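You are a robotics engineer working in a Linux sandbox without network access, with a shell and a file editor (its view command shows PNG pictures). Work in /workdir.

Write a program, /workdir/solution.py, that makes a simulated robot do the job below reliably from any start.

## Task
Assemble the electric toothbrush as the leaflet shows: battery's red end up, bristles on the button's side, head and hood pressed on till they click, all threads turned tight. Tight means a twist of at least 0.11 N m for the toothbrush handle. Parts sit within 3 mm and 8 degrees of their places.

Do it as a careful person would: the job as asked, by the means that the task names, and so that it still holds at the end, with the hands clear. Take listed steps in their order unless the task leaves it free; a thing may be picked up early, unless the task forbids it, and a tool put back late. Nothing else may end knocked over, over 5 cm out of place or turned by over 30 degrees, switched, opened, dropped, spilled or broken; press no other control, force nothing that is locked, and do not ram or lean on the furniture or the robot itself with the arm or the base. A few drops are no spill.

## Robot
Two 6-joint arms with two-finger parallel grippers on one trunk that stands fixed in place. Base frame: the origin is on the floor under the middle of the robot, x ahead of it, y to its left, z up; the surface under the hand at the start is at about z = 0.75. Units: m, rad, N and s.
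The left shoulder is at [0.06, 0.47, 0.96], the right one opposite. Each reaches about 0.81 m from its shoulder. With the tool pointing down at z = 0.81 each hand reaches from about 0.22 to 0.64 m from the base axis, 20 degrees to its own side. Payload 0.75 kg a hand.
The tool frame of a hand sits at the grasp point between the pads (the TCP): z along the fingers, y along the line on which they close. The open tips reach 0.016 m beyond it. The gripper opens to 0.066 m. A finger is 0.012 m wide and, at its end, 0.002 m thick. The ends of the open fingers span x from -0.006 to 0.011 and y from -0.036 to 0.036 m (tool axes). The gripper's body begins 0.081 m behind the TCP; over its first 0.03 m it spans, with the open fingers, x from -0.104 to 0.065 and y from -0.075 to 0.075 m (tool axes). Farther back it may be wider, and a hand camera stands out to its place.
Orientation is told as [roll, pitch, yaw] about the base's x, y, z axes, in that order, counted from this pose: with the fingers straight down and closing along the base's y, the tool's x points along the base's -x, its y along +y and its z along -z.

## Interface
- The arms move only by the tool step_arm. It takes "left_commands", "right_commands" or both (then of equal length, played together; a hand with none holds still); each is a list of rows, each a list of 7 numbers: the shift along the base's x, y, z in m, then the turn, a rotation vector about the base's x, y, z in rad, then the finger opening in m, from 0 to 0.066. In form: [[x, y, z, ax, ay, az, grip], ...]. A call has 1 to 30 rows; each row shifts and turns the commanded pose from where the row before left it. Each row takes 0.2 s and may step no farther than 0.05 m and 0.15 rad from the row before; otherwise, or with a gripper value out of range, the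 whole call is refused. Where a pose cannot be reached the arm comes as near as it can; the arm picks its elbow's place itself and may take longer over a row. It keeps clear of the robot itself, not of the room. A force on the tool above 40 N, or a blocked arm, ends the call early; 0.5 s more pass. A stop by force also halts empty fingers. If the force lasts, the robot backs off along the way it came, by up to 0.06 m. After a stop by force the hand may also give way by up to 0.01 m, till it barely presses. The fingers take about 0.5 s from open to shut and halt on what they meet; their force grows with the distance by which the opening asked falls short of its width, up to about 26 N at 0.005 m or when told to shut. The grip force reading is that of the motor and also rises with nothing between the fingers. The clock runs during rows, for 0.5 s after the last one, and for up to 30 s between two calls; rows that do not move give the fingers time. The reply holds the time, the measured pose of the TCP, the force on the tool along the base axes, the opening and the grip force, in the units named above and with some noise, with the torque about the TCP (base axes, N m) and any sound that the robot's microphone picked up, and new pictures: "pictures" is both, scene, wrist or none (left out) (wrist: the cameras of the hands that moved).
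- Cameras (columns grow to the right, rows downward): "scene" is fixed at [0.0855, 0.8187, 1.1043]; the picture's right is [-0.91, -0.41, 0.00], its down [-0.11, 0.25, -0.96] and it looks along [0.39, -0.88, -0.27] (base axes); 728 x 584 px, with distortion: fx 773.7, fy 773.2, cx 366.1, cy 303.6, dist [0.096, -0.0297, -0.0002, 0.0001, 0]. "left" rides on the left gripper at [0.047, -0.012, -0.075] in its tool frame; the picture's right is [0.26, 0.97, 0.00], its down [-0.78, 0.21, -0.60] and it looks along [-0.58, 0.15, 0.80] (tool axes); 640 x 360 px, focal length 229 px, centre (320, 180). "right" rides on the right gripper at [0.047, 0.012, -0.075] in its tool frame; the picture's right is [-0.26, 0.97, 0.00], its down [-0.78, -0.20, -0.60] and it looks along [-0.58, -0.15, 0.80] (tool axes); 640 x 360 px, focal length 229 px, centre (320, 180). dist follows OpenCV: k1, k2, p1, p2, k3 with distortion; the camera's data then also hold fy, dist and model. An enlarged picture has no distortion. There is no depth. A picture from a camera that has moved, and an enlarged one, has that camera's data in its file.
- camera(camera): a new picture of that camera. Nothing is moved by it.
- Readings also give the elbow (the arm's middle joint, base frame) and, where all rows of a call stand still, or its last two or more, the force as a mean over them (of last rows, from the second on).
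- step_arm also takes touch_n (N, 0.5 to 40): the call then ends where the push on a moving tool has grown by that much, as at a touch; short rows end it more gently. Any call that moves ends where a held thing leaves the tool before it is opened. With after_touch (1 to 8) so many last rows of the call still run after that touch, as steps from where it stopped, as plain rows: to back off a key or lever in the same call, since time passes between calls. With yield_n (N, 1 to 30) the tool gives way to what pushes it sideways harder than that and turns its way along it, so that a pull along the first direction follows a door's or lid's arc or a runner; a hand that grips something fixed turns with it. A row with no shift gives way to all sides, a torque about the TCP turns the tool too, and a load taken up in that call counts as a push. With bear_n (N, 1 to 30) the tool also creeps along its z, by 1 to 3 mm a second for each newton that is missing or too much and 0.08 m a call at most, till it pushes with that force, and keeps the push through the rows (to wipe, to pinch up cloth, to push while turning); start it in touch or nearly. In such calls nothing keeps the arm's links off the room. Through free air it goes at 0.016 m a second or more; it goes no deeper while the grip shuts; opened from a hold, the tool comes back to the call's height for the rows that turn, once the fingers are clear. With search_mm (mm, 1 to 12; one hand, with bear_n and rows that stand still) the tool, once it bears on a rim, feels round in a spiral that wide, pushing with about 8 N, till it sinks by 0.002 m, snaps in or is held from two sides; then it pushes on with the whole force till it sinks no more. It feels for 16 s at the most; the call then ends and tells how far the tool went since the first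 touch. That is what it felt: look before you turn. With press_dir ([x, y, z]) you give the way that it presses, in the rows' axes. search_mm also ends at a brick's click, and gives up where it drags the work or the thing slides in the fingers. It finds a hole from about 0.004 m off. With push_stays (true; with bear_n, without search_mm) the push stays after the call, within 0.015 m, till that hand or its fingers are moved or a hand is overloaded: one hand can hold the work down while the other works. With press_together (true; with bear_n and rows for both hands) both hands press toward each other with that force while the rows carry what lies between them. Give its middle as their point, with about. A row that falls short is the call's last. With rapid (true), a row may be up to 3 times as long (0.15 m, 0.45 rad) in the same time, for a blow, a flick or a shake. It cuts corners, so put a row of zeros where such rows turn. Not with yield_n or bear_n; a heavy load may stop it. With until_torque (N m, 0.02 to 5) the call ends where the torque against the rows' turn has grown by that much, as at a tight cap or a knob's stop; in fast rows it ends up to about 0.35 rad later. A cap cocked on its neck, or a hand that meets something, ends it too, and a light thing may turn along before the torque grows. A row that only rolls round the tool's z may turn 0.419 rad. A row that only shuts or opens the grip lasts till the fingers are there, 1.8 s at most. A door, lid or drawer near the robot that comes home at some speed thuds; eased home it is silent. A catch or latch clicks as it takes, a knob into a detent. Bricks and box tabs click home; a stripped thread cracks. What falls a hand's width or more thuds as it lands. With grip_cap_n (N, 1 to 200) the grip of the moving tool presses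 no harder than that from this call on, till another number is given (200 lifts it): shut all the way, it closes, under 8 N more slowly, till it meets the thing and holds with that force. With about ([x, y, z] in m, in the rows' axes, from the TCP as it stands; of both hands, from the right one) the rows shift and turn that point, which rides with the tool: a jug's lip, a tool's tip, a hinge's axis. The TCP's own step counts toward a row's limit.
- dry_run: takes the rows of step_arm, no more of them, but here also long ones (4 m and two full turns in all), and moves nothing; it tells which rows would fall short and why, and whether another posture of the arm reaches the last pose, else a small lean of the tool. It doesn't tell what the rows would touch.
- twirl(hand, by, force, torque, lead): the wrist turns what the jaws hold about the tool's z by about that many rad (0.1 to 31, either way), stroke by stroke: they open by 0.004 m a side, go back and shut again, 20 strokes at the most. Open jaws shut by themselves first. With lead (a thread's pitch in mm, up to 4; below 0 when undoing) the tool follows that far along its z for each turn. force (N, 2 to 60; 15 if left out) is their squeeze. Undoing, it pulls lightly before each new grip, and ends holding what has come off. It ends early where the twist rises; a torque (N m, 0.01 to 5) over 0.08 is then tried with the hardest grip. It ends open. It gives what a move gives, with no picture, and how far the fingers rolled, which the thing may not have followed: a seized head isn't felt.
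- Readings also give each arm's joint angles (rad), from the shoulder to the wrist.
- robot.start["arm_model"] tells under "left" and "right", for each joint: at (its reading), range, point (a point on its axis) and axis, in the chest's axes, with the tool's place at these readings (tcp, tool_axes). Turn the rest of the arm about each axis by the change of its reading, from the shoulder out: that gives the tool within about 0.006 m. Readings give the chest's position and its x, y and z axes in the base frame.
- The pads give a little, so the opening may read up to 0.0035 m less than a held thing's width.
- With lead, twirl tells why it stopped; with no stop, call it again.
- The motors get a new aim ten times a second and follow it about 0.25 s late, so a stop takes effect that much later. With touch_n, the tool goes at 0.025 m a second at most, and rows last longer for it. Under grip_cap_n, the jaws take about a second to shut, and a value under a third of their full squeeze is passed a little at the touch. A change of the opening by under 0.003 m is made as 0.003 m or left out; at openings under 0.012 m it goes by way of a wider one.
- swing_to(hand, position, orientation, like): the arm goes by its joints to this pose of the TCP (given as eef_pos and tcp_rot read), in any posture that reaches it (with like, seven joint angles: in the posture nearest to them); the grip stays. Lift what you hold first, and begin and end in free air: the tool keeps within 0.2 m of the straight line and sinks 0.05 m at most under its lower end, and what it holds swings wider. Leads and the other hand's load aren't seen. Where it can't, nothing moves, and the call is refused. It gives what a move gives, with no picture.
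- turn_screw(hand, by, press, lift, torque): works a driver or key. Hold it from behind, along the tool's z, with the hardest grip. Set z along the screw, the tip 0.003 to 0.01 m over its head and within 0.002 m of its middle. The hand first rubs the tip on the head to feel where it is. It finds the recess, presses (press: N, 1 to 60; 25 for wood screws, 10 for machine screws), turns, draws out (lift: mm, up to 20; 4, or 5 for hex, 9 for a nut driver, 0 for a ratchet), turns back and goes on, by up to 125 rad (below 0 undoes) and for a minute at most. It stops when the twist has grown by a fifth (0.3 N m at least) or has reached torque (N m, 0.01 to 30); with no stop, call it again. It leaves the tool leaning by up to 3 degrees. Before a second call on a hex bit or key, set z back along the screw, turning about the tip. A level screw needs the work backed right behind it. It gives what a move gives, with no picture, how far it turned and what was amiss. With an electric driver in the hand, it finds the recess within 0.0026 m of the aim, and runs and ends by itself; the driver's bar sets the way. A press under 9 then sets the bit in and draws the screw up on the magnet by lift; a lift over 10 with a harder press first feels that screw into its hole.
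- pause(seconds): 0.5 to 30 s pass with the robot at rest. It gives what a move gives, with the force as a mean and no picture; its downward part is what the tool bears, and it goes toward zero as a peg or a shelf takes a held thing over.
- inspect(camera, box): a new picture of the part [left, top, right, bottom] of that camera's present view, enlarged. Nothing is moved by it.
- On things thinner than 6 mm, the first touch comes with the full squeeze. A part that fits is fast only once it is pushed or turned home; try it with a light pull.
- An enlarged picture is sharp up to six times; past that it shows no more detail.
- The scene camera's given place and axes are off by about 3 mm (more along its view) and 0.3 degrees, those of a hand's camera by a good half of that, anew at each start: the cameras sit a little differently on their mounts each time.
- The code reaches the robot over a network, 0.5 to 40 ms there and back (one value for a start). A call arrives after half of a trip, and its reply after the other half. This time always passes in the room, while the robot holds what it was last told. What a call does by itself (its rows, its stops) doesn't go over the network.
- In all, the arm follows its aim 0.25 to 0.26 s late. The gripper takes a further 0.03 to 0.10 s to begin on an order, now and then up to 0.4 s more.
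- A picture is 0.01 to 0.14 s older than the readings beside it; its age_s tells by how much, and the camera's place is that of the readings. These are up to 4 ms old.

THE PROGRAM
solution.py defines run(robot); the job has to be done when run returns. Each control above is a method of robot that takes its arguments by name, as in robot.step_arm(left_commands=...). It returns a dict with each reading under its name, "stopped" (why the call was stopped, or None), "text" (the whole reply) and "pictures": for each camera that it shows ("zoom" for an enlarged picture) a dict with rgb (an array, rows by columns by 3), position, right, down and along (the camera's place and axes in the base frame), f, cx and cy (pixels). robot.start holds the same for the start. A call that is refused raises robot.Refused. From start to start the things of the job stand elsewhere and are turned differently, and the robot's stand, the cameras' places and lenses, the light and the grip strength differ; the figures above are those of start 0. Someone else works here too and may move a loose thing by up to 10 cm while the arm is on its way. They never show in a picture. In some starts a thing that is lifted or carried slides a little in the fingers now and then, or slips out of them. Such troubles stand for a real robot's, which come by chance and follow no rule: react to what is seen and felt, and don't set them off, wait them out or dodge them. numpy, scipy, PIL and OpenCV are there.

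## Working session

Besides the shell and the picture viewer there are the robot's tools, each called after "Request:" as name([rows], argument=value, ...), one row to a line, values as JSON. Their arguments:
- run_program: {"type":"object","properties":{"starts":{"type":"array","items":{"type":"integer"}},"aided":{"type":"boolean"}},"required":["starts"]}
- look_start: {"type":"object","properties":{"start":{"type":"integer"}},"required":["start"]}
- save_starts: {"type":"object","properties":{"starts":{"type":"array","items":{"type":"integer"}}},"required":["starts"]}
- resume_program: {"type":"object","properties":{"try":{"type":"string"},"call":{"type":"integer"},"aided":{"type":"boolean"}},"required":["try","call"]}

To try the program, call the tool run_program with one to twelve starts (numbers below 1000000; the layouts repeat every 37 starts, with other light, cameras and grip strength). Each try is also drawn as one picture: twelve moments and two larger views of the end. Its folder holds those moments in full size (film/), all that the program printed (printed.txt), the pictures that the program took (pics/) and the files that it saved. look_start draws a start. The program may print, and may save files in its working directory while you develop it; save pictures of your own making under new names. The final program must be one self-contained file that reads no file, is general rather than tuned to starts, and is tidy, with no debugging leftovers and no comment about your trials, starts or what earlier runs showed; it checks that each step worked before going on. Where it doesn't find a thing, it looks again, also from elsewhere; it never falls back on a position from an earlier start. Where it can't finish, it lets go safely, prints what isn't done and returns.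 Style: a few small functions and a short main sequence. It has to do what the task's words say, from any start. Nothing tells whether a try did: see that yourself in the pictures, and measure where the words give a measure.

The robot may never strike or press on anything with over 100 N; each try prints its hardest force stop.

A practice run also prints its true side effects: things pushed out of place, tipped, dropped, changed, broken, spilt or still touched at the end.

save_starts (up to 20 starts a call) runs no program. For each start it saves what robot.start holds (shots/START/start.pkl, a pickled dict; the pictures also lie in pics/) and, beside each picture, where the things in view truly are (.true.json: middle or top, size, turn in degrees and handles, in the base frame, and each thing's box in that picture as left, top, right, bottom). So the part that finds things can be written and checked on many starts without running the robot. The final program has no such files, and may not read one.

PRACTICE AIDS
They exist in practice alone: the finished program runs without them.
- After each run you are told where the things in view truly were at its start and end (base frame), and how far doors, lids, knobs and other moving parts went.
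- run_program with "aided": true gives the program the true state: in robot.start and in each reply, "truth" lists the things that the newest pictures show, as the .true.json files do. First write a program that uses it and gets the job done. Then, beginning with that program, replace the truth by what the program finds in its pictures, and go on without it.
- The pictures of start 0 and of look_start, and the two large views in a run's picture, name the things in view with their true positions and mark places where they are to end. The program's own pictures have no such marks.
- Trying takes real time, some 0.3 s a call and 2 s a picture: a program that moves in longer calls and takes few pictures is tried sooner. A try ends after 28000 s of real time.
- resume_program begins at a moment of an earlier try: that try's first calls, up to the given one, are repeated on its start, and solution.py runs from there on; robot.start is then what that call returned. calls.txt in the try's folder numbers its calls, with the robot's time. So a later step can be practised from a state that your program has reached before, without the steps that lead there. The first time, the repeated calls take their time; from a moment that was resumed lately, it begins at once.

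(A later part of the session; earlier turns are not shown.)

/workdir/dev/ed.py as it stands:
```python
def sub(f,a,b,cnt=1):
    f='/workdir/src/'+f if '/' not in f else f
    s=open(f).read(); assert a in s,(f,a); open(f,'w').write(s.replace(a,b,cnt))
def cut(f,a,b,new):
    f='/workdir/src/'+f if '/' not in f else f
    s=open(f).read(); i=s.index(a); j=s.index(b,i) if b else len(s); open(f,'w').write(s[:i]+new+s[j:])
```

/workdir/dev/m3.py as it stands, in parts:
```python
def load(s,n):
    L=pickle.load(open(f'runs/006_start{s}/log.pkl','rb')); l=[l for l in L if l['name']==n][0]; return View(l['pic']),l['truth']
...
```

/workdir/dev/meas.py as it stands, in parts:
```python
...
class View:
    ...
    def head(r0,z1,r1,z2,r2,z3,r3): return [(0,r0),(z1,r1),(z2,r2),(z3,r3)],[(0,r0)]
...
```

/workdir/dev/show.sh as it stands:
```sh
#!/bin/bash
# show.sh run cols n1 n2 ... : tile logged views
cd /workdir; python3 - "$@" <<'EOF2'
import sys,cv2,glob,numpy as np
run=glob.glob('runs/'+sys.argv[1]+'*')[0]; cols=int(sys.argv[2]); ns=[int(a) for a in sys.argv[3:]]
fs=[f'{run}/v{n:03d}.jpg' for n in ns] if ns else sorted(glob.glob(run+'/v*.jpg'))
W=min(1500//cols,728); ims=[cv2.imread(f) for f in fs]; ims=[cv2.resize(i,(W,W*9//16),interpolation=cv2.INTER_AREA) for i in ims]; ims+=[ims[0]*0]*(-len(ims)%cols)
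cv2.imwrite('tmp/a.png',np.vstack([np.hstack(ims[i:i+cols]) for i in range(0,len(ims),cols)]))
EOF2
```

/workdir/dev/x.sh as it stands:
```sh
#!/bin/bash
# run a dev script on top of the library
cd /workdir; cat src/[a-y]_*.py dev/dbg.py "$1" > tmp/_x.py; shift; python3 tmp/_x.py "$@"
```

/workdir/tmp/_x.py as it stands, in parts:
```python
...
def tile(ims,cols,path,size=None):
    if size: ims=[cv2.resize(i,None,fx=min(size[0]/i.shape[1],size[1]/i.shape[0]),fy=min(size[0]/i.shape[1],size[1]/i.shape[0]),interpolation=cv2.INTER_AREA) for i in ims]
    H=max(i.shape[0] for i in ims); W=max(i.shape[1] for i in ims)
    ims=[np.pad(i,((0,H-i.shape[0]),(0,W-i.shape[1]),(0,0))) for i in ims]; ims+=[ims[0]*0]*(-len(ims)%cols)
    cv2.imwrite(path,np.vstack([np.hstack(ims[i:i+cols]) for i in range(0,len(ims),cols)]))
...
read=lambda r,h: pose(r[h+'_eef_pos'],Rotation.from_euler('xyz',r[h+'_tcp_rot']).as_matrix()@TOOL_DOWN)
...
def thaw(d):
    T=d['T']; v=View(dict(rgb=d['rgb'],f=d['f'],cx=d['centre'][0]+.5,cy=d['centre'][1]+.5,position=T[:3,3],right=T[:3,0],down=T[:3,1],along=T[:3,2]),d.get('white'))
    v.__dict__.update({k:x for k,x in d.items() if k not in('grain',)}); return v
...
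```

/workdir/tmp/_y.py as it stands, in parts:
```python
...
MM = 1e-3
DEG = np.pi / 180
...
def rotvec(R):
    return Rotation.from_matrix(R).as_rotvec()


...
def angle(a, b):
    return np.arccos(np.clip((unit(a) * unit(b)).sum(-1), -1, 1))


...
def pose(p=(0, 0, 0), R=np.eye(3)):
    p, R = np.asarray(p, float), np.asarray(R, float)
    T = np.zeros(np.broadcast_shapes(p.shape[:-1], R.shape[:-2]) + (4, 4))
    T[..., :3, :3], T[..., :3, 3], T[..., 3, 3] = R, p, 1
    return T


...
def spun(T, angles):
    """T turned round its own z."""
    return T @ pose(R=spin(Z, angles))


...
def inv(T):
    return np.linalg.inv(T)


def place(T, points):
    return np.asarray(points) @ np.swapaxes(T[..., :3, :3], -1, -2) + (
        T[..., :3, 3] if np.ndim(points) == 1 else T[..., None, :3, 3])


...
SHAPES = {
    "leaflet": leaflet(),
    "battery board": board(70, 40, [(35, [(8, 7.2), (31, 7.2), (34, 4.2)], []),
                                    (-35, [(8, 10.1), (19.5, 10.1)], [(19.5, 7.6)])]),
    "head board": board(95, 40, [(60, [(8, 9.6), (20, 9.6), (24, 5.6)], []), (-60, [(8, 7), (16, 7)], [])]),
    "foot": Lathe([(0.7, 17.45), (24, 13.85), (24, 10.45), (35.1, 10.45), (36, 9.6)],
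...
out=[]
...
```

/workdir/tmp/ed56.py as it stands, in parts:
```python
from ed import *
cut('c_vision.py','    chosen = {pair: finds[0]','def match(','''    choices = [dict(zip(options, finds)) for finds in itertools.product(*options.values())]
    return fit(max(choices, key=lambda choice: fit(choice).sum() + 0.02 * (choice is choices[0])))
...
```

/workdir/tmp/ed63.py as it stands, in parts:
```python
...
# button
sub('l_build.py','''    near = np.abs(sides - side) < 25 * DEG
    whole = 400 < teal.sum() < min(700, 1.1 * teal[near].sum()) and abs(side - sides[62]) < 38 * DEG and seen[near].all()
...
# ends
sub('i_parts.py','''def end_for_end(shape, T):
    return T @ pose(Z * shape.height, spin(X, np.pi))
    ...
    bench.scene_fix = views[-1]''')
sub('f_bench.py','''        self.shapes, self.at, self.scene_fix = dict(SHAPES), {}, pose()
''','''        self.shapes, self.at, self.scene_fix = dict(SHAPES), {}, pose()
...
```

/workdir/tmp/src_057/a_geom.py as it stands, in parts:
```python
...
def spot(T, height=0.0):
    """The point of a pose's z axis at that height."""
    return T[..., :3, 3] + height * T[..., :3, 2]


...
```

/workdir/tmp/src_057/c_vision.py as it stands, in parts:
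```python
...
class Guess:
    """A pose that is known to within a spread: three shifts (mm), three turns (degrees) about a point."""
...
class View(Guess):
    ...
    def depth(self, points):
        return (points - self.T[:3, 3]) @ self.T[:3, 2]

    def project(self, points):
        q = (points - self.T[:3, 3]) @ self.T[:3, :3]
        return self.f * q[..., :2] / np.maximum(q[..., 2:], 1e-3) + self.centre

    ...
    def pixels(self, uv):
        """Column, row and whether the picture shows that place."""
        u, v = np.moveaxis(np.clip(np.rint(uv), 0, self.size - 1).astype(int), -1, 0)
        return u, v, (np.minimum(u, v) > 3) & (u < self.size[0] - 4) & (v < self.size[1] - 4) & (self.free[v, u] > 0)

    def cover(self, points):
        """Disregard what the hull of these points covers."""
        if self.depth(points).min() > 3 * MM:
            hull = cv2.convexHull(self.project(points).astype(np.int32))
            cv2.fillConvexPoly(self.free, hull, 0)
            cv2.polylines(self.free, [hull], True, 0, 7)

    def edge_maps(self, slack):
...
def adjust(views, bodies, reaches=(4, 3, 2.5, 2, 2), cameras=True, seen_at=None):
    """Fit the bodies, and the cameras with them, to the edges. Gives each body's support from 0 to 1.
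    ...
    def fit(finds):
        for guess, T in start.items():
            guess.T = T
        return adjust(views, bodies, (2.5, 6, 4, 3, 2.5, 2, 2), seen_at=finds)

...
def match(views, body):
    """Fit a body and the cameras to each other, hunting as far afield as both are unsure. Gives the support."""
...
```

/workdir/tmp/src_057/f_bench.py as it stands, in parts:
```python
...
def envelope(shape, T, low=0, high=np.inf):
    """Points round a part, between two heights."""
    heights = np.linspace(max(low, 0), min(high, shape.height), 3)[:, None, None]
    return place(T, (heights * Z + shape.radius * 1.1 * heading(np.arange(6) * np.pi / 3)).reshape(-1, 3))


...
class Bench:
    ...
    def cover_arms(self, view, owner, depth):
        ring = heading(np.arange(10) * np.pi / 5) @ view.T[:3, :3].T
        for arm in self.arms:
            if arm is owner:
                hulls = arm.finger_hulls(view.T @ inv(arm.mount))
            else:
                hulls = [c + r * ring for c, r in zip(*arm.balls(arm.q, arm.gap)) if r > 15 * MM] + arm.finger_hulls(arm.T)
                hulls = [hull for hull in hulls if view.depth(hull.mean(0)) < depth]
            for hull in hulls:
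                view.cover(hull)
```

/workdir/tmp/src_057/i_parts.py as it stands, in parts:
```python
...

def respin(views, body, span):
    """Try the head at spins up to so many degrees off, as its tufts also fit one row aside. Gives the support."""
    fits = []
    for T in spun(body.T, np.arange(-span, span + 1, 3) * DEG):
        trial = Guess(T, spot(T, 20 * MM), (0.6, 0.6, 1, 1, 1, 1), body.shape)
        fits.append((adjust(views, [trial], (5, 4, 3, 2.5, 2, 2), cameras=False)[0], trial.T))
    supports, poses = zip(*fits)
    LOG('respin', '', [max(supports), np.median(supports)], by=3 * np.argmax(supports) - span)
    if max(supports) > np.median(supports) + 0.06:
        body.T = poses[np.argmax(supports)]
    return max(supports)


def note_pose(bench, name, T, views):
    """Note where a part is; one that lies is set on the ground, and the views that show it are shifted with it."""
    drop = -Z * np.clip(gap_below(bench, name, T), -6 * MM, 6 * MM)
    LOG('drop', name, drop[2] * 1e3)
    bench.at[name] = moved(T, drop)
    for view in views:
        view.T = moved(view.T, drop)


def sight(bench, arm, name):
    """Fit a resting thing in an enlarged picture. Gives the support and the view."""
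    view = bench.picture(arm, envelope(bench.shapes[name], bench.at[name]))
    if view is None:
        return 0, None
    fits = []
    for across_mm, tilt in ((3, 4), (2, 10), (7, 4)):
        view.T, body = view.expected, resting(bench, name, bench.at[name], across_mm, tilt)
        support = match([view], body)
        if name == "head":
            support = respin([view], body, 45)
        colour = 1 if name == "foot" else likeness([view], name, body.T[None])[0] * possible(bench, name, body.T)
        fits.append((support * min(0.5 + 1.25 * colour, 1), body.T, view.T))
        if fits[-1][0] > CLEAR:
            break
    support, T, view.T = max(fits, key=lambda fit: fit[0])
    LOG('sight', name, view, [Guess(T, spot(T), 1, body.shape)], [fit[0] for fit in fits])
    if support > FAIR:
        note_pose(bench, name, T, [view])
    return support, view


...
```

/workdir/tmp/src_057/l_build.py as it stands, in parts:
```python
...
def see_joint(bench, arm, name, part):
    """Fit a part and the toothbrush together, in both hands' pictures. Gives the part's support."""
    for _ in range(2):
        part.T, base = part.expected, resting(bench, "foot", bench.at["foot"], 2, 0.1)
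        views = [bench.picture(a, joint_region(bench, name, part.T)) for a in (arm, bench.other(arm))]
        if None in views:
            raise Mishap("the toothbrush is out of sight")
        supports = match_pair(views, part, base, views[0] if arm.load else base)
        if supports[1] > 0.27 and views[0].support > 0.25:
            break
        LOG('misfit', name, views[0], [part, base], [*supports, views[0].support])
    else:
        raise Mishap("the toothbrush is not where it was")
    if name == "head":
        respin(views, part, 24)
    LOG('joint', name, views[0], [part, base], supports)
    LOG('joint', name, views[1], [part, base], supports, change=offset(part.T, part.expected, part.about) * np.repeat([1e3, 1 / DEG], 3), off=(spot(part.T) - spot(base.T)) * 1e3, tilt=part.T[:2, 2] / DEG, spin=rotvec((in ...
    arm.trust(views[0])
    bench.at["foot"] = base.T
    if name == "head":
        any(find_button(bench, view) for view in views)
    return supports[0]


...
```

Request:
run_program(starts=[1022,1023,1024,1025,1026,1027,1028,1029], aided=true)

```text
start 1022: the program did not end by itself; ended at 164 s after 109 calls; force stops 0; side effects: none; picture: runs/057_start1022/film.png
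truly, at the start (base frame, m): toothbrush foot middle [0.384, 0.02, 0.768], turned -93.0 degrees; toothbrush battery middle [0.336, 0.06, 0.757], turned 1.0 degrees; colour ring middle [0.377, -0.167, 0.77], turned -82.0 degrees; toothbrush handle middle [0.346, 0.248, 0.769], turned 20.0 degrees; brush head middle [0.384, -0.227, 0.79], turned -82.0 degrees; toothbrush hood middle [0.353, -0.265, 0.77], turned -173.0 degrees; toothbrush leaflet middle [0.552, -0.055, 0.883], turned -90.0 degrees; battery board middle [0.356, 0.167, 0.767], turned -87.0 degrees; brush head board middle [0.385, -0.227, 0.762], turned -82.0 degrees
truly, at the end (base frame, m): toothbrush foot middle [0.401, 0.017, 0.768], turned -74.0 degrees; toothbrush battery middle [0.336, 0.06, 0.757], turned 1.0 degrees; colour ring middle [0.377, -0.167, 0.77], turned -82.0 degrees; toothbrush handle middle [0.346, 0.248, 0.769], turned 20.0 degrees; brush head middle [0.384, -0.227, 0.79], turned -82.0 degrees; toothbrush hood middle [0.353, -0.265, 0.77], turned -173.0 degrees; brush head board middle [0.385, -0.227, 0.762], turned -82.0 degrees; battery board middle [0.356, 0.167, 0.767], turned -87.0 degrees
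truly, parts that move: right desk drawer slides from 0 (shut) to 350 (open) mm: 0 at the start, 0 to 0 on the way, 0 at the end; hand soap pump slides from 0 (shut) to 13 (open) mm: -0 at the start, -0 to -0 on the way, -0 at the end; sprayer button slides from 0 (shut) to 4 (open) mm: -0 at the start, -0 to -0 on the way, -0 at the end
0@0 1@53 Mishap: the left arm stopped: stopped (left hand): the held thing left the tool; the commanded pose is now the measured one

start 1023: the program ran to its end; ended at 802 s after 633 calls; force stops 0; side effects: none; picture: runs/057_start1023/film.png
truly, at the start (base frame, m): toothbrush foot middle [0.363, 0.049, 0.768], turned -67.0 degrees; toothbrush battery middle [0.349, 0.152, 0.783], turned 82.0 degrees; colour ring middle [0.355, -0.095, 0.77], turned -98.0 degrees; toothbrush handle middle [0.416, 0.212, 0.763], turned 171.0 degrees; brush head middle [0.345, -0.154, 0.79], turned -98.0 degrees; toothbrush hood middle [0.367, -0.059, 0.77], turned 112.0 degrees; battery board middle [0.333, 0.218, 0.767], turned -78.0 degrees; toothbrush leaflet middle [0.558, 0.016, 0.883], turned -91.0 degrees; brush head board middle [0.346, -0.155, 0.762], turned -98.0 degrees; crumpled tissue middle [0.622, 0.369, 0.757], its own corners [[0.555, 0.382, 0.76], [0.608, 0.305, 0.758], [0.688, 0.349, 0.756], [0.653, 0.436, 0.755]], 74% lying open
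truly, at the end (base frame, m): toothbrush foot middle [0.363, 0.049, 0.768], turned 170.0 degrees; colour ring middle [0.363, 0.049, 0.861], turned -12.0 degrees; toothbrush handle middle [0.363, 0.049, 0.828], turned -38.0 degrees; brush head middle [0.363, 0.048, 0.897], turned -39.0 degrees; toothbrush hood middle [0.363, 0.049, 0.892], turned -126.0 degrees; battery board middle [0.333, 0.218, 0.767], turned -78.0 degrees; brush head board middle [0.347, -0.155, 0.762], turned -98.0 degrees
truly, parts that move: sprayer button slides from 0 (shut) to 4 (open) mm: -0 at the start, -0 to -0 on the way, -0 at the end; laptop lid turns from 0 (shut) to 135 (open) degrees: -0 at the start, -0 to -0 on the way, -0 at the end; right desk drawer slides from 0 (shut) to 350 (open) mm: 0 at the start, 0 to 0 on the way, 0 at the end
0@0 1@54 2@55 3@127 4@208 5@286 6@365 7@429 8@526 DONE

start 1024: the program ran to its end; ended at 926 s after 681 calls; force stops 0; side effects: none; picture: runs/057_start1024/film.png
truly, at the start (base frame, m): toothbrush foot middle [0.421, 0.148, 0.768], turned -95.0 degrees; toothbrush battery middle [0.36, 0.272, 0.757], turned -93.0 degrees; colour ring middle [0.418, 0.055, 0.77], turned -106.0 degrees; toothbrush handle middle [0.454, 0.246, 0.771], turned 145.0 degrees; brush head middle [0.401, -0.002, 0.79], turned -106.0 degrees; toothbrush hood middle [0.399, -0.085, 0.77], turned 161.0 degrees; brush head board middle [0.401, -0.002, 0.762], turned -106.0 degrees; battery board middle [0.426, 0.304, 0.767], turned -90.0 degrees; toothbrush leaflet middle [0.615, 0.14, 0.883], turned -90.0 degrees; right desk drawer middle [0.44, 0.147, 0.649], slid to 0.0 (shut 0.0, open 0.35)
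truly, at the end (base frame, m): toothbrush foot middle [0.413, 0.153, 0.768], turned -37.0 degrees; colour ring middle [0.413, 0.154, 0.861], turned 124.0 degrees; toothbrush handle middle [0.413, 0.153, 0.828], turned -134.0 degrees; brush head middle [0.412, 0.154, 0.897], turned -154.0 degrees; toothbrush hood middle [0.399, -0.084, 0.77], turned 163.0 degrees; battery board middle [0.426, 0.304, 0.767], turned -90.0 degrees
truly, parts that move: right desk drawer slides from 0 (shut) to 350 (open) mm: 0 at the start, 0 to 0 on the way, 0 at the end; sprayer button slides from 0 (shut) to 4 (open) mm: -0 at the start, -0 to -0 on the way, -0 at the end
0@0 1@58 2@59 Mishap: the left arm stopped: stopped in row 5 (left hand): the held thing left the tool; the commanded pose is now the measured one
3@263 4@335 5@435 6@520 7@580 Giving up: the head has clicked in with its bristles beside the button
FAILED pressing the head on

start 1025: the program ran to its end; ended at 986 s after 767 calls; force stops 0; side effects: none; picture: runs/057_start1025/film.png
truly, at the start (base frame, m): toothbrush foot middle [0.441, 0.052, 0.768], turned -80.0 degrees; toothbrush battery middle [0.484, 0.209, 0.757], turned 90.0 degrees; colour ring middle [0.422, -0.087, 0.77], turned -86.0 degrees; toothbrush handle middle [0.371, 0.253, 0.77], turned 116.0 degrees; brush head middle [0.426, -0.147, 0.79], turned -86.0 degrees; toothbrush hood middle [0.409, -0.225, 0.77], turned 23.0 degrees; battery board middle [0.418, 0.244, 0.767], turned -89.0 degrees; toothbrush leaflet middle [0.61, 0.08, 0.883], turned -89.0 degrees; brush head board middle [0.427, -0.147, 0.762], turned -86.0 degrees; right desk drawer middle [0.44, 0.047, 0.649], slid to 0.0 (shut 0.0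, open 0.35); crumpled tissue middle [0.672, 0.369, 0.757], its own corners [[0.605, 0.382, 0.76], [0.658, 0.305, 0.758], [0.738, 0.349, 0.756], [0.703, 0.436, 0.755]], 74% lying open
truly, at the end (base frame, m): toothbrush foot middle [0.433, 0.069, 0.768], turned 152.0 degrees; colour ring middle [0.433, 0.069, 0.861], turned 48.0 degrees; toothbrush handle middle [0.433, 0.069, 0.828], turned -14.0 degrees; brush head middle [0.433, 0.068, 0.897], turned -19.0 degrees; toothbrush hood middle [0.433, 0.069, 0.892], turned -111.0 degrees; battery board middle [0.418, 0.244, 0.767], turned -89.0 degrees; brush head board middle [0.424, -0.153, 0.762], turned -84.0 degrees
truly, parts that move: right desk drawer slides from 0 (shut) to 350 (open) mm: 0 at the start, 0 to 0 on the way, 0 at the end; hand soap pump slides from 0 (shut) to 13 (open) mm: -0 at the start, -0 to -0 on the way, -0 at the end; left desk drawer slides from 0 (shut) to 350 (open) mm: 0 at the start, 0 to 0 on the way, 0 at the end; laptop lid turns from 0 (shut) to 135 (open) degrees: -0 at the start, -0 to -0 on the way, -0 at the end
0@0 1@59 2@93 3@199 4@288 5@370 6@439 7@518 8@648 DONE

start 1026: the program ran to its end; ended at 870 s after 676 calls; force stops 0; side effects: none; picture: runs/057_start1026/film.png
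truly, at the start (base frame, m): toothbrush foot middle [0.497, -0.002, 0.768], turned -66.0 degrees; toothbrush battery middle [0.424, 0.07, 0.775], turned -155.0 degrees; colour ring middle [0.461, -0.091, 0.77], turned -88.0 degrees; toothbrush handle middle [0.441, 0.144, 0.771], turned 162.0 degrees; brush head middle [0.462, -0.151, 0.79], turned -88.0 degrees; toothbrush hood middle [0.427, -0.212, 0.77], turned -42.0 degrees; battery board middle [0.424, 0.152, 0.767], turned -86.0 degrees; brush head board middle [0.463, -0.151, 0.762], turned -88.0 degrees; toothbrush leaflet middle [0.665, -0.01, 0.883], turned -90.0 degrees; right desk drawer middle [0.49, -0.003, 0.649], slid to 0.0 (shut 0.0, open 0.35)
truly, at the end (base frame, m): toothbrush foot middle [0.362, -0.011, 0.768], turned 124.0 degrees; toothbrush battery middle [0.361, -0.011, 0.781], turned 40.0 degrees; colour ring middle [0.362, -0.011, 0.861], turned -67.0 degrees; toothbrush handle middle [0.362, -0.011, 0.828], turned -37.0 degrees; brush head middle [0.361, -0.012, 0.897], turned -38.0 degrees; toothbrush hood middle [0.362, -0.011, 0.892], turned -98.0 degrees; battery board middle [0.424, 0.152, 0.767], turned -86.0 degrees; brush head board middle [0.463, -0.153, 0.762], turned -88.0 degrees
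truly, parts that move: right desk drawer slides from 0 (shut) to 350 (open) mm: 0 at the start, 0 to 0 on the way, 0 at the end; laptop lid turns from 0 (shut) to 135 (open) degrees: -0 at the start, -0 to -0 on the way, -0 at the end; hand soap pump slides from 0 (shut) to 13 (open) mm: -0 at the start, -0 to -0 on the way, -0 at the end
0@0 1@54 2@94 3@164 4@265 5@347 6@424 7@487 8@570 DONE

start 1027: the program ran to its end; ended at 1001 s after 751 calls; force stops 0; side effects: none; picture: runs/057_start1027/film.png
truly, at the start (base frame, m): toothbrush foot middle [0.387, 0.071, 0.768], turned -109.0 degrees; toothbrush battery middle [0.401, 0.308, 0.757], turned 103.0 degrees; colour ring middle [0.334, -0.046, 0.77], turned -97.0 degrees; toothbrush handle middle [0.382, 0.24, 0.771], turned 165.0 degrees; brush head middle [0.326, -0.105, 0.79], turned -97.0 degrees; toothbrush hood middle [0.346, -0.163, 0.77], turned -142.0 degrees; toothbrush leaflet middle [0.559, 0.111, 0.883], turned -90.0 degrees; battery board middle [0.34, 0.279, 0.767], turned -78.0 degrees; brush head board middle [0.327, -0.105, 0.762], turned -97.0 degrees; hand soap pump middle [0.726, -0.086, 0.937], slid to -0.0 (shut 0.0, open 0.013)
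truly, at the end (base frame, m): toothbrush foot middle [0.385, 0.074, 0.768], turned 43.0 degrees; colour ring middle [0.385, 0.074, 0.861], turned -115.0 degrees; toothbrush handle middle [0.385, 0.074, 0.828], turned -30.0 degrees; brush head middle [0.385, 0.073, 0.897], turned -30.0 degrees; toothbrush hood middle [0.385, 0.074, 0.892], turned -127.0 degrees; battery board middle [0.34, 0.279, 0.767], turned -78.0 degrees; toothbrush leaflet middle [0.559, 0.111, 0.883], turned -90.0 degrees
truly, parts that move: hand soap pump slides from 0 (shut) to 13 (open) mm: -0 at the start, -0 to -0 on the way, -0 at the end; right desk drawer slides from 0 (shut) to 350 (open) mm: 0 at the start, 0 to 0 on the way, 0 at the end
0@0 1@53 2@54 3@210 4@298 5@375 6@452 7@515 8@638 DONE

start 1028: the program ran to its end; ended at 1342 s after 997 calls; force stops 0; side effects: none; picture: runs/057_start1028/film.png
truly, at the start (base frame, m): toothbrush foot middle [0.447, 0.042, 0.768], turned -100.0 degrees; toothbrush battery middle [0.42, 0.19, 0.783], turned 38.0 degrees; colour ring middle [0.401, -0.091, 0.77], turned -93.0 degrees; toothbrush handle middle [0.414, 0.122, 0.771], turned 4.0 degrees; brush head middle [0.397, -0.151, 0.79], turned -93.0 degrees; toothbrush hood middle [0.394, -0.21, 0.8], turned -93.0 degrees; battery board middle [0.431, 0.186, 0.767], turned -91.0 degrees; toothbrush leaflet middle [0.602, 0.041, 0.883], turned -88.0 degrees; right desk drawer middle [0.44, 0.047, 0.649], slid to 0.0 (shut 0.0, open 0.35); brush head board middle [0.398, -0.151, 0.762], turned -93.0 degrees; crumpled tissue middle [0.672, 0.369, 0.757], its own corners [[0.605, 0.382, 0.76], [0.658, 0.305, 0.758], [0.738, 0.349, 0.756], [0.703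, 0.436, 0.755]], 74% lying open
truly, at the end (base frame, m): toothbrush foot middle [0.363, 0.036, 0.768], turned 139.0 degrees; colour ring middle [0.363, 0.036, 0.861], turned 75.0 degrees; toothbrush handle middle [0.363, 0.036, 0.828], turned -15.0 degrees; brush head middle [0.363, 0.035, 0.897], turned -12.0 degrees; toothbrush hood middle [0.363, 0.036, 0.892], turned -8.0 degrees; battery board middle [0.43, 0.187, 0.767], turned -92.0 degrees; brush head board middle [0.399, -0.151, 0.762], turned -93.0 degrees
truly, parts that move: right desk drawer slides from 0 (shut) to 350 (open) mm: 0 at the start, 0 to 0 on the way, 0 at the end; left desk drawer slides from 0 (shut) to 350 (open) mm: 0 at the start, 0 to 0 on the way, 0 at the end; laptop lid turns from 0 (shut) to 135 (open) degrees: -0 at the start, -0 to -0 on the way, -0 at the end; hand soap pump slides from 0 (shut) to 13 (open) mm: -0 at the start, -0 to -0 on the way, -0 at the end
0@0 1@49 2@86 3@143 Mishap: the left arm stopped: stopped (left hand): the held thing left the tool; the commanded pose is now the measured one
4@290 5@370 Mishap: the fingers missed the foot
6@601 7@674 8@771 DONE

start 1029: the program ran to its end; ended at 789 s after 603 calls; force stops 0; side effects: none; picture: runs/057_start1029/film.png
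truly, at the start (base frame, m): toothbrush foot middle [0.394, 0.165, 0.768], turned -98.0 degrees; toothbrush battery middle [0.333, 0.38, 0.775], turned 157.0 degrees; colour ring middle [0.375, 0.067, 0.77], turned -91.0 degrees; toothbrush handle middle [0.349, 0.227, 0.771], turned -176.0 degrees; brush head middle [0.373, 0.007, 0.79], turned -91.0 degrees; toothbrush hood middle [0.347, -0.095, 0.768], turned -29.0 degrees; brush head board middle [0.374, 0.007, 0.762], turned -91.0 degrees; battery board middle [0.342, 0.289, 0.767], turned -90.0 degrees; toothbrush leaflet middle [0.553, 0.06, 0.883], turned -91.0 degrees
truly, at the end (base frame, m): toothbrush foot middle [0.394, 0.167, 0.768], turned -43.0 degrees; colour ring middle [0.395, 0.167, 0.861], turned 138.0 degrees; toothbrush handle middle [0.394, 0.167, 0.828], turned -134.0 degrees; brush head middle [0.394, 0.167, 0.897], turned -133.0 degrees; toothbrush hood middle [0.394, 0.167, 0.892], turned -134.0 degrees; battery board middle [0.342, 0.289, 0.767], turned -90.0 degrees
truly, parts that move: right desk drawer slides from 0 (shut) to 350 (open) mm: 0 at the start, 0 to 0 on the way, 0 at the end
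0@0 1@54 2@55 3@114 4@185 5@263 6@339 7@394 8@490 DONE
```

```bash
cd /workdir; ls runs/057_start1022 | head -40 | tr '\n' ' '; echo; cat runs/057_start1022/printed.txt; tail -22 runs/057_start1022/log.txt | cut -c1-220; tail -5 runs/057_start1022/calls.txt | cut -c1-200; ls -l --time-style=full-iso runs/057_start1022/*.txt runs/057_start1022/keep* | awk '{print $7,$9}'; grep -h "MB\]" runs/057_*/log.txt | sed 's/.* \([0-9]*\)MB.*/\1/' | sort -n | tail -3; free -m
```

```text
calls.txt film film.png keep_m69.pkl keep_s1.pkl log.txt pics printed.txt solution.py v000.jpg v000.pkl v001.jpg v001.pkl v002.jpg v002.pkl v003.jpg v003.pkl v004.jpg v004.pkl v005.jpg v005.pkl v006.jpg v006.pkl v007.jpg v007.pkl v008.jpg v008.pkl v009.jpg v009.pkl v010.jpg v010.pkl views109.pkl views37.pkl 
0@0 1@53 Mishap: the left arm stopped: stopped (left hand): the held thing left the tool; the commanded pose is now the measured one
- gap foot gap=25.5 force=31.1
   !67 swing_to {'stopped': 'stopped (left hand): the held thing left the tool; the commanded pose is now the measured one', 'stopped (left hand)': 'the held thing left the tool; the commanded pose is now the measured on
   MISHAP @68 Halt('the left arm stopped: stopped (left hand): the held thing left the tool; the commanded pose is now the measured one') put_down:1755 carry:1740 travel:996 swing:748 _act2:2413 act:724
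   TRUTH mishap foot[401,17,768]y-74t0 battery[336,60,757]y1t90 ring[377,-167,770]y-82t0 handle[346,248,769]y20t84 head[384,-227,790]y-82t0 hood[353,-265,770]y-173t90
   [m69 @69 t=104 555MB]
- landmark leaflet 0.32 at=[553.5,-52.1,750.7]
- landmark boards [0.53, 0.5] at=[[358.3,171.0,750.0],[388.1,-225.0,749.4]]
- landmark foot 0.52 at=[404.6,20.7,749.7]
- edge  0.44 y=-340.9 front=-238.9
- find ring 0.57 at=[380.1,-166.1,768.9] axis=[0.0,0.0,1.0]
- find battery 0.68 at=[338.6,63.1,755.8] axis=[0.02,-1.0,0.0]
- find battery 0.31 at=[338.3,75.6,755.7] axis=[-0.02,1.0,-0.01]
- find battery 0.22 at=[467.8,-322.7,753.9] axis=[0.02,1.0,0.02]
- find battery 0.2 at=[475.8,-351.5,754.0] axis=[-0.95,0.24,0.19]
- find battery 0.17 at=[406.4,-356.0,752.4] axis=[-1.0,-0.08,-0.05]
- find battery 0.17 at=[407.3,-356.1,752.3] axis=[0.99,0.09,0.06]
- find handle 0.53 at=[348.4,252.7,768.8] axis=[-0.58,-0.81,0.1]
- find handle 0.28 at=[363.2,272.5,765.5] axis=[0.6,0.79,-0.12]
- find handle 0.22 at=[444.9,-268.1,761.6] axis=[0.09,-1.0,-0.02]
- find handle 0.21 at=[369.0,-262.4,769.0] axis=[0.97,0.23,0.02]
- find handle 0.2 at=[360.7,78.5,755.4] axis=[-0.99,-0.14,-0.02]
- find handle 0.19 at=[344.0,-269.8,767.3] axis=[-0.95,-0.29,-0.07]
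105 160.3 s swing_to
106 160.3 s camera
107 162.6 s swing_to
108 164.0 s swing_to
109 164.0 s camera
00:00:00.000000000 runs/057_start1022/calls.txt
18:41:38.565888358 runs/057_start1022/keep_m69.pkl
18:41:03.707941446 runs/057_start1022/keep_s1.pkl
18:44:30.789691946 runs/057_start1022/log.txt
18:41:38.565888358 runs/057_start1022/printed.txt
886
887
887
               total        used        free      shared  buff/cache   available
Mem:            3984         367        2978          13         876        3617
Swap:              0           0           0
```

```bash
cd /workdir && awk '/s7 @/{f=1} f' runs/057_start1024/log.txt | grep -v "drop\|find \|landmark\|adv" | awk '!/joint/ || /change/' | sed 's/change=[^ ]* //' | cut -c1-200 | head -70
```

```text
   [s7 @580 t=287 841MB]
- grip head cost=0.88 tilt=20.0 left=1.0 take=0.01
76 sight foot [0.6]
- button  count=0.0 width=0.0 at=0.0 off=-152.5
77 sight foot [0.62]
- button  count=0.0 width=0.0 at=0.0 off=-96.9
78 sight foot [0.64]
- button  count=187.0 width=17.0 at=-96.3 off=55.0
79 sight foot [0.62]
- button  count=0.0 width=0.0 at=0.0 off=-46.3
80 sight foot [0.67]
- button  count=547.0 width=46.0 at=-79.9 off=16.9
81 sight foot [0.66]
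- clasp  miss=[0.88,-0.3,0.5] tilt=[-0.05,-0.02]
- gap handle gap=23.6 force=24.0
- twisted  F=[-2.3,0.7,-1.7] z=102.9
82 sight foot [0.62]
- button  count=524.0 width=44.0 at=135.3 off=-0.65
- respin  [0.56, 0.4] by=0.0
83 sight head [0.56]
- grasp head miss=[-1.5,0.5,-0.9] turn=[0.54,0.27,-0.5]
- gap head gap=11.2 force=23.7
   [head_held @634 t=295 841MB]
84 load head 0.4 change=[0.0,-0.5,-2.5,0.9,1.7,-0.2]
   [head_brought @640 t=296 841MB]
- respin  [0.42, 0.39] by=-21.0
86 joint head [0.41, 0.53] off=[-1.6,0.2,159.2] tilt=[2.2,-1.2] spin=-0.43
- button  count=306.0 width=44.0 at=130.9 off=-16.1
- button  count=190.0 width=17.0 at=-208.7 off=-54.9
- respin  [0.44, 0.42] by=0.0
88 joint head [0.44, 0.55] off=[0.9,-0.8,142.7] tilt=[-0.36,0.39] spin=0.05
- button  count=295.0 width=41.0 at=131.3 off=-16.1
- button  count=191.0 width=16.0 at=-208.8 off=-54.9
- respin  [0.48, 0.45] by=0.0
90 joint head [0.48, 0.57] off=[-0.0,-0.1,125.6] tilt=[-0.76,0.9] spin=-0.03
- button  count=534.0 width=44.0 at=135.2 off=-11.9
- press head f=6.0 tip=124.2 F=[1.0,0.2,5.6] gap=10.4 side=[-0.2,0.3]
- press head f=9.0 tip=124.1 F=[0.3,-1.8,8.7] gap=10.4 side=[-0.5,0.2]
- press head f=12.0 tip=120.4 F=[-0.8,0.4,9.7] gap=10.4 side=[-0.9,1.4]
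- press head f=12.0 tip=119.2 F=[1.8,-1.8,11.1] gap=10.4 side=[-1.0,1.2]
- press head f=12.0 tip=118.8 F=[3.0,-1.9,11.6] gap=10.4 side=[-0.72,0.8]
   !670 step_arm {'heard': 'snap'}
- press head f=15.0 tip=114.1 F=[2.2,-2.4,11.5] gap=10.4 side=[-1.4,1.2]
- respin  [0.6, 0.5] by=-6.0
92 joint head [0.52, 0.56] off=[0.1,0.1,114.8] tilt=[-0.05,-0.04] spin=-17.2
- button  count=537.0 width=44.0 at=135.1 off=-10.0
   [end @675 t=309 841MB]
```

```bash
cd /workdir && dev/show.sh 057_start1024 3 83 84 85 86 87 88 89 90 91
```

```text
(no output)
```

View /workdir/tmp/a.png

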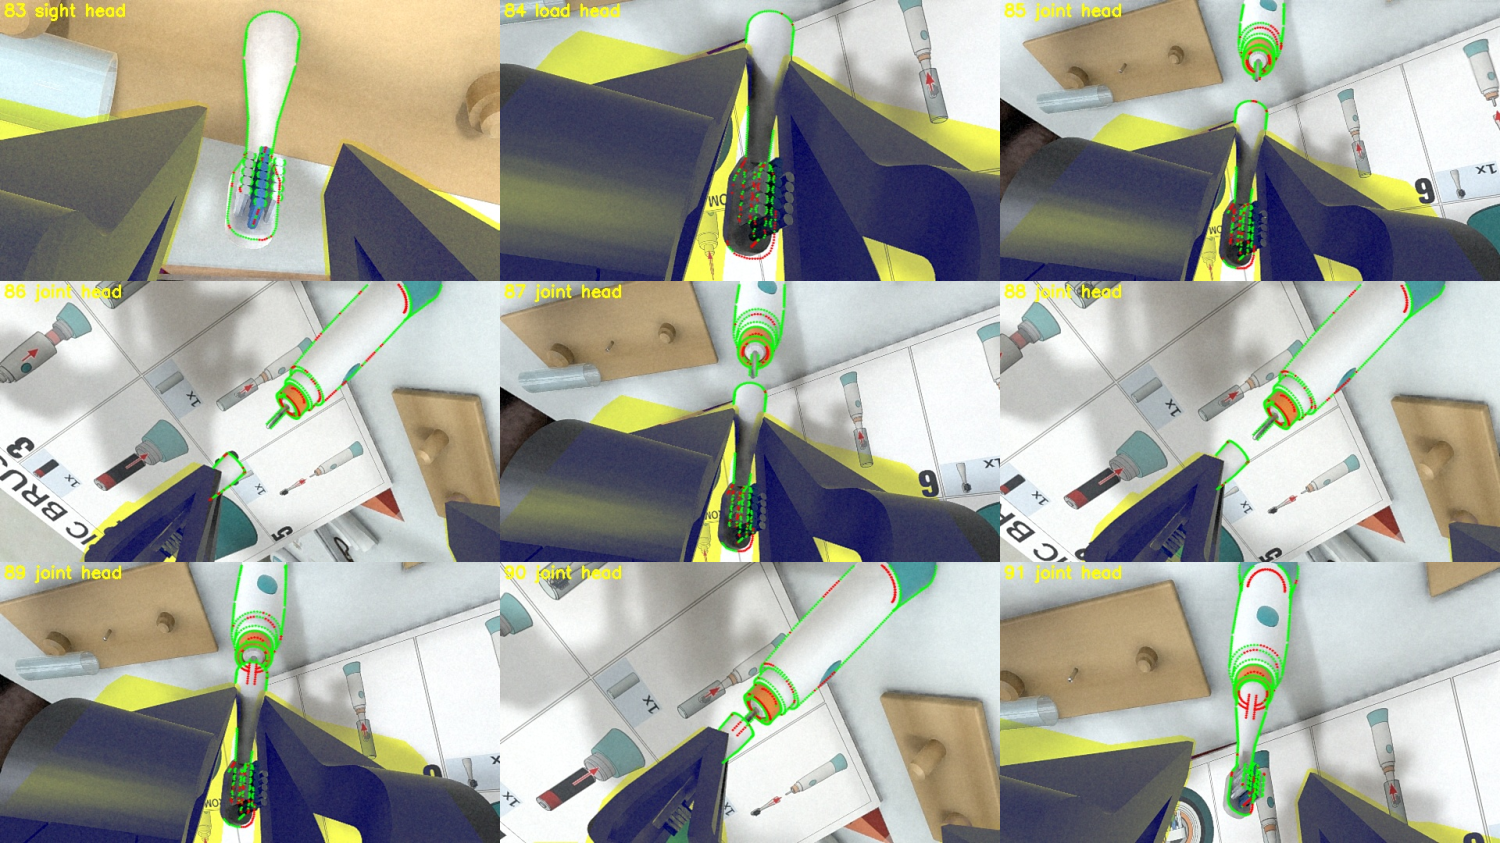

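```bash
cd /workdir && for d in runs/05[2357]*; do python3 - $d <<'EOF'
import sys,re
L=open(sys.argv[1]+'/log.txt').read().split('\n'); out=[]; on=False
for l in L:
    if 'head_held' in l: on=True; out.append('|')
    if on and 'respin' in l:
        a,b,by=re.findall(r'-?\d+\.\d+',l); out.append(f'{float(a)-float(b):.2f}/{int(float(by))}')
    if on and 'joint head' in l and 'spin=' in l: out.append('s'+l.split('spin=')[1][:4])
    if on and 'load head' in l: out.append('L'+l.split()[3])
    if 'TRUTH pressing the head' in l:
        y=dict(re.findall(r'(\w+)\[[^\]]*\]y(-?\d+)',l)); out.append(f"TRUE {int(y.get('head',0))-int(y.get('handle',0))}"); break
g=[l for l in L if 'grip head' in l]
if out: print(sys.argv[1][5:].replace('start',''),g[-1].split()[4] if g else '',' '.join(out))
EOF
done; cat > dev/t37.py <<'EOF'
ims=[]
for run,n in (('057_start1024',84),('057_start1024',89)):
    d,B=pickle.load(open(f'runs/{run}/v{n:03d}.pkl','rb')); v=thaw(d); c=v.project(spot(B[0][0],.054)); s=int(v.f/v.depth(spot(B[0][0],.054))*.034)
    im=cv2.getRectSubPix(v.rgb[:,:,::-1].copy(),(s,s),tuple(map(float,c))); print(s,np.percentile(im,[5,50,95]),v.white,v.grain)
    ims.append(cv2.resize(np.clip((im/45.)**.7*255,0,255).astype('uint8'),(450,450),interpolation=cv2.INTER_CUBIC))
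tile(ims,2,'tmp/a.png')
EOF
dev/x.sh dev/t37.py
```

```text
052_117 tilt=35.0 | L0.55 0.08/0 s1.5 0.10/0 s-0.5 0.11/0 s-0.5 0.09/0 s-2.4 TRUE -2
052_118 tilt=20.0 | L0.55 0.13/0 s7.5 0.12/0 s0.34 0.06/0 s0.93 0.13/0 s-0.3 TRUE -1
053_124 tilt=20.0 | L0.54 0.10/0 s1.8 0.10/0 s-0.2 0.11/0 s1.7 0.11/0 s1.5 0.10/0 s0.94 0.08/3 s1.6 TRUE -2
053_125 tilt=20.0 | L0.69 0.12/0 s-0.7 0.11/0 s0.89 0.13/0 s0.29 0.09/0 s0.69 TRUE 1
053_126 tilt=20.0 | L0.57 0.10/0 s0.89 0.10/0 s0.12 0.11/0 s0.09 0.12/0 s0.37 0.13/0 s0.28 0.11/0 s-0.4 0.12/0 s-0.0 0.11/0 s0.24 0.08/0 s-0.3 TRUE 0
053_127 tilt=35.0 | L0.65 0.12/0 s1.2 0.13/0 s-0.0 0.12/0 s0.92 0.14/0 s-1.1 TRUE 1
055_1017 tilt=35.0 | L0.69 0.11/0 s2.1 0.09/0 s0.01 0.09/0 s0.23 0.09/0 s0.32 0.09/0 s-0.4 TRUE -1
055_1019 tilt=20.0 | L0.6 0.12/0 s-0.6 0.12/0 s0.1 0.11/0 s0.16 0.08/0 s1.1 TRUE 0
055_1020 tilt=20.0 | L0.66 0.13/0 s1.4 0.13/0 s-0.5 0.12/0 s0.64 0.06/0 s1.3 TRUE -1
055_1021 tilt=20.0 | L0.7 0.08/0 s-0.8 0.10/0 s-0.1 0.12/0 s-0.6 0.08/0 s0.26 TRUE 1
057_1023 tilt=20.0 | L0.6 0.12/0 s1.2 0.13/0 s-0.0 0.14/0 s0.37 0.07/0 s-0.9 TRUE -1
057_1024 tilt=20.0 | L0.4 0.03/-21 s-0.4 0.02/0 s0.05 0.03/0 s-0.0 0.10/-6 s-17.
057_1025 tilt=35.0 | L0.44 0.02/24 s3.6 0.07/3 s6.4 0.04/6 s3.0 0.03/-3 s-1.6 0.04/24 s-0.3 0.05/24 s-0.2 0.14/0 s-4.8 TRUE -5
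057_1026 tilt=20.0 | L0.6 0.10/0 s-0.1 0.09/0 s-0.2 0.11/0 s-0.3 0.09/0 s-0.4 TRUE -1
057_1027 tilt=20.0 | L0.63 0.11/0 s0.14 0.11/0 s-0.4 0.13/0 s-0.2 0.12/0 s-0.3 0.11/0 s-0.3 0.07/0 s-0.9 TRUE 0
057_1028 tilt=20.0 | L0.69 0.10/-3 s-2.3 0.08/3 s3.7 0.09/0 s1.5 0.08/0 s2.0 0.08/0 s2.9 TRUE 3
057_1029 tilt=20.0 | L0.68 0.07/0 s-0.7 0.10/0 s0.03 0.09/0 s-0.3 0.09/0 s-0.0 TRUE 1
208 [  6.  28. 171.] 140.0 0.013351311654430448
138 [  5.  26. 162.] 140.0 0.012187733337389522
```

View /workdir/tmp/a.png

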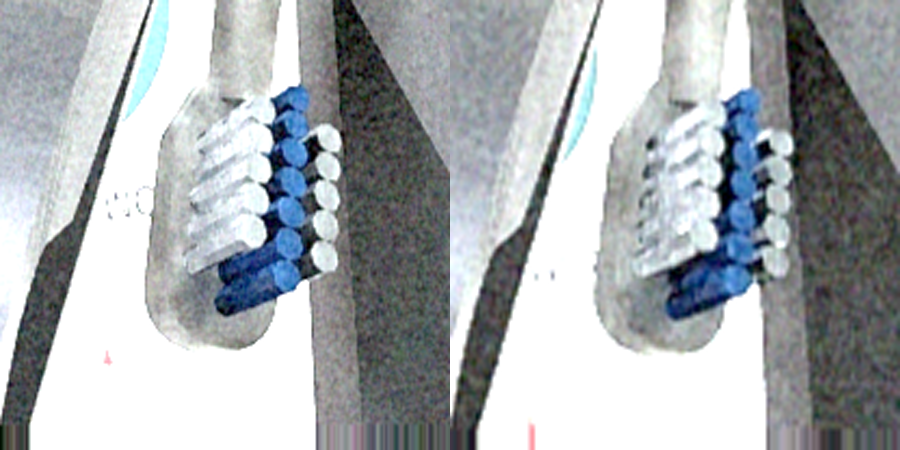

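```bash
cd /workdir && cat > tmp/ed65.py <<'EOF'
from ed import *
cut('i_parts.py','def respin(','def note_pose(','''def blue_row(views, T):
    """How much bluer than the outer rows of a head at T its middle row of tufts looks, in the view that is best."""
    tips = place(T, np.array([(x, -8.45, 55 + z) for x in (0, -2.9, 2.9) for z in (-4.4, -2.2, 0, 2.2, 4.4)]) * MM)
    contrasts = []
    for view in views:
        u, v, seen = view.pixels(view.project(tips))
        middle, *outer = (view.tone[v, u] @ (0, -0.77, -1) / view.tone[v, u, 0]).reshape(3, -1).mean(1)
        contrasts.append((middle - max(outer)) * seen[:5].all() * (angle(view.T[:3, 3] - tips[2], -T[:3, 1]) < 1.3))
    return max(contrasts, key=abs)


def respin(views, body):
    """Try the head at other spins, as its tufts also fit one row aside. Gives the support, and whether it is sure."""
    fits = []
    for T in spun(body.T, np.arange(-48, 49, 3) * DEG):
        trial = Guess(T, spot(T, 20 * MM), (0.6, 0.6, 1, 1, 1, 1), body.shape)
        support, = adjust(views, [trial], (5, 4, 3, 2.5, 2, 2), cameras=False)
        fits.append((support + 0.25 * blue_row(views, trial.T), support, trial.T))
    score, support, T = max(fits, key=lambda fit: fit[0])
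    sure = score > np.median([fit[0] for fit in fits]) + 0.09
    LOG('respin', '', [support, score - np.median([fit[0] for fit in fits]), blue_row(views, T)], by=rotvec((inv(body.T) @ T)[:3, :3])[2] / DEG)
    if sure:
        body.T = T
    return support, sure


''')
sub('i_parts.py','support = respin([view], body, 45)','support, _ = respin([view], body)')
sub('l_build.py','respin(views, part, 24)','respin(views, part)')
sub('c_vision.py','''    def cover(self, points):
        """Disregard what the hull of these points covers."""
        if self.depth(points).min() > 3 * MM:
            hull = cv2.convexHull(self.project(points).astype(np.int32))
            cv2.fillConvexPoly(self.free, hull, 0)
            cv2.polylines(self.free, [hull], True, 0, 7)
''','''    def cover(self, points, free=0):
        """Disregard what the hull of these points covers, or regard it again."""
        if self.depth(points).min() > 3 * MM:
            hull = cv2.convexHull(self.project(points).astype(np.int32))
            cv2.fillConvexPoly(self.free, hull, free)
            cv2.polylines(self.free, [hull], True, free, 7)
''')
sub('f_bench.py','''            for hull in hulls:
                view.cover(hull)
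''','''            for hull in hulls:
                view.cover(hull)
        if owner and owner.load == "head":
            view.cover(envelope(SHAPES["head"], owner.T @ owner.hold @ pose(-2 * MM * Y), low=46 * MM), free=1)
''')
EOF
PYTHONPATH=dev python3 tmp/ed65.py; cat > dev/t38.py <<'EOF'
import re
def LOG(tag,name,val=None,**k):
    global last; last=(val,k.get('by'))
runs=sorted(glob.glob('/workdir/runs/05[2357]*'))[int(sys.argv[1])::2]
for r in runs:
    L=open(r+'/log.txt').read().split('\n'); out=[]
    ns=[int(l.split()[0]) for l in L if re.match(r'\d+ joint head.*change',l)]
    if not ns: continue
    for n in (ns if '1024' in r or '1025' in r else ns[:1]+ns[-2:]):
        V=[]
        for k in (n-1,n):
            d,B=pickle.load(open(f'{r}/v{k:03d}.pkl','rb')); V.append(thaw(d))
        T=B[0][0]
        if n!=ns[-1]: V[0].cover(envelope(SHAPES['head'],T@pose(-2*MM*Y),low=46*MM),free=1)
        body=Guess(spun(T,0 if '1024' in r or '1025' in r else 19.5*DEG),spot(T),1,SHAPES['head']); t=time.time(); respin(V,body)
        out.append(f"{last[0][1]:.2f}/b{last[0][2]:.2f}/{rotvec((inv(T)@body.T)[:3,:3])[2]/DEG:.0f}")
    print(r[14:].replace('start',''),' '.join(out),round(time.time()-t,1),flush=True)
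EOF
cat > dev/p2.sh <<'EOF'
#!/bin/bash
cd /workdir; cat src/[a-y]_*.py dev/dbg.py "$1" > tmp/_y.py; export OMP_NUM_THREADS=1 OPENBLAS_NUM_THREADS=1; (python3 tmp/_y.py 0 > tmp/o0.txt 2>&1 & python3 tmp/_y.py 1 > tmp/o1.txt 2>&1; wait); sort tmp/o0.txt tmp/o1.txt
EOF
chmod +x dev/p2.sh; time dev/p2.sh dev/t38.py
```

```text
052_117 0.31/b0.57/-1 0.33/b0.55/-1 0.31/b0.57/-1 1.2
052_118 0.32/b0.50/1 0.24/b0.48/1 0.32/b0.48/-0 1.2
053_124 0.27/b0.47/-1 0.28/b0.45/-1 0.27/b0.52/1 1.2
053_125 0.31/b0.51/-1 0.30/b0.48/-1 0.31/b0.51/-1 1.2
053_126 0.25/b0.42/-1 0.26/b0.41/1 0.24/b0.49/1 1.2
053_127 0.26/b0.36/1 0.26/b0.39/-1 0.26/b0.45/1 1.2
055_1017 0.32/b0.38/-1 0.28/b0.38/-1 0.24/b0.45/1 1.1
055_1019 0.29/b0.39/-1 0.28/b0.40/-1 0.28/b0.47/1 1.2
055_1020 0.29/b0.36/1 0.27/b0.37/1 0.23/b0.46/-1 1.1
055_1021 0.27/b0.45/1 0.29/b0.50/1 0.29/b0.50/1 1.1
057_1023 0.28/b0.44/1 0.28/b0.44/0 0.26/b0.52/1 1.1
057_1024 0.20/b0.46/-21 0.19/b0.42/-21 0.19/b0.44/-21 0.29/b0.48/-2 1.2
057_1025 0.25/b0.51/6 0.26/b0.47/-0 0.23/b0.39/-12 0.18/b0.40/-3 0.19/b0.42/-3 0.16/b0.43/-3 0.30/b0.43/-0 1.1
057_1026 0.28/b0.43/1 0.28/b0.44/1 0.28/b0.48/-1 1.1
057_1027 0.23/b0.37/1 0.23/b0.38/1 0.24/b0.48/1 1.2
057_1028 0.30/b0.44/4 0.31/b0.46/-1 0.24/b0.47/1 1.0
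057_1029 0.30/b0.51/-1 0.28/b0.50/-1 0.32/b0.51/-1 1.3
real	0m32.638s
user	0m53.056s
sys	0m0.737s
```

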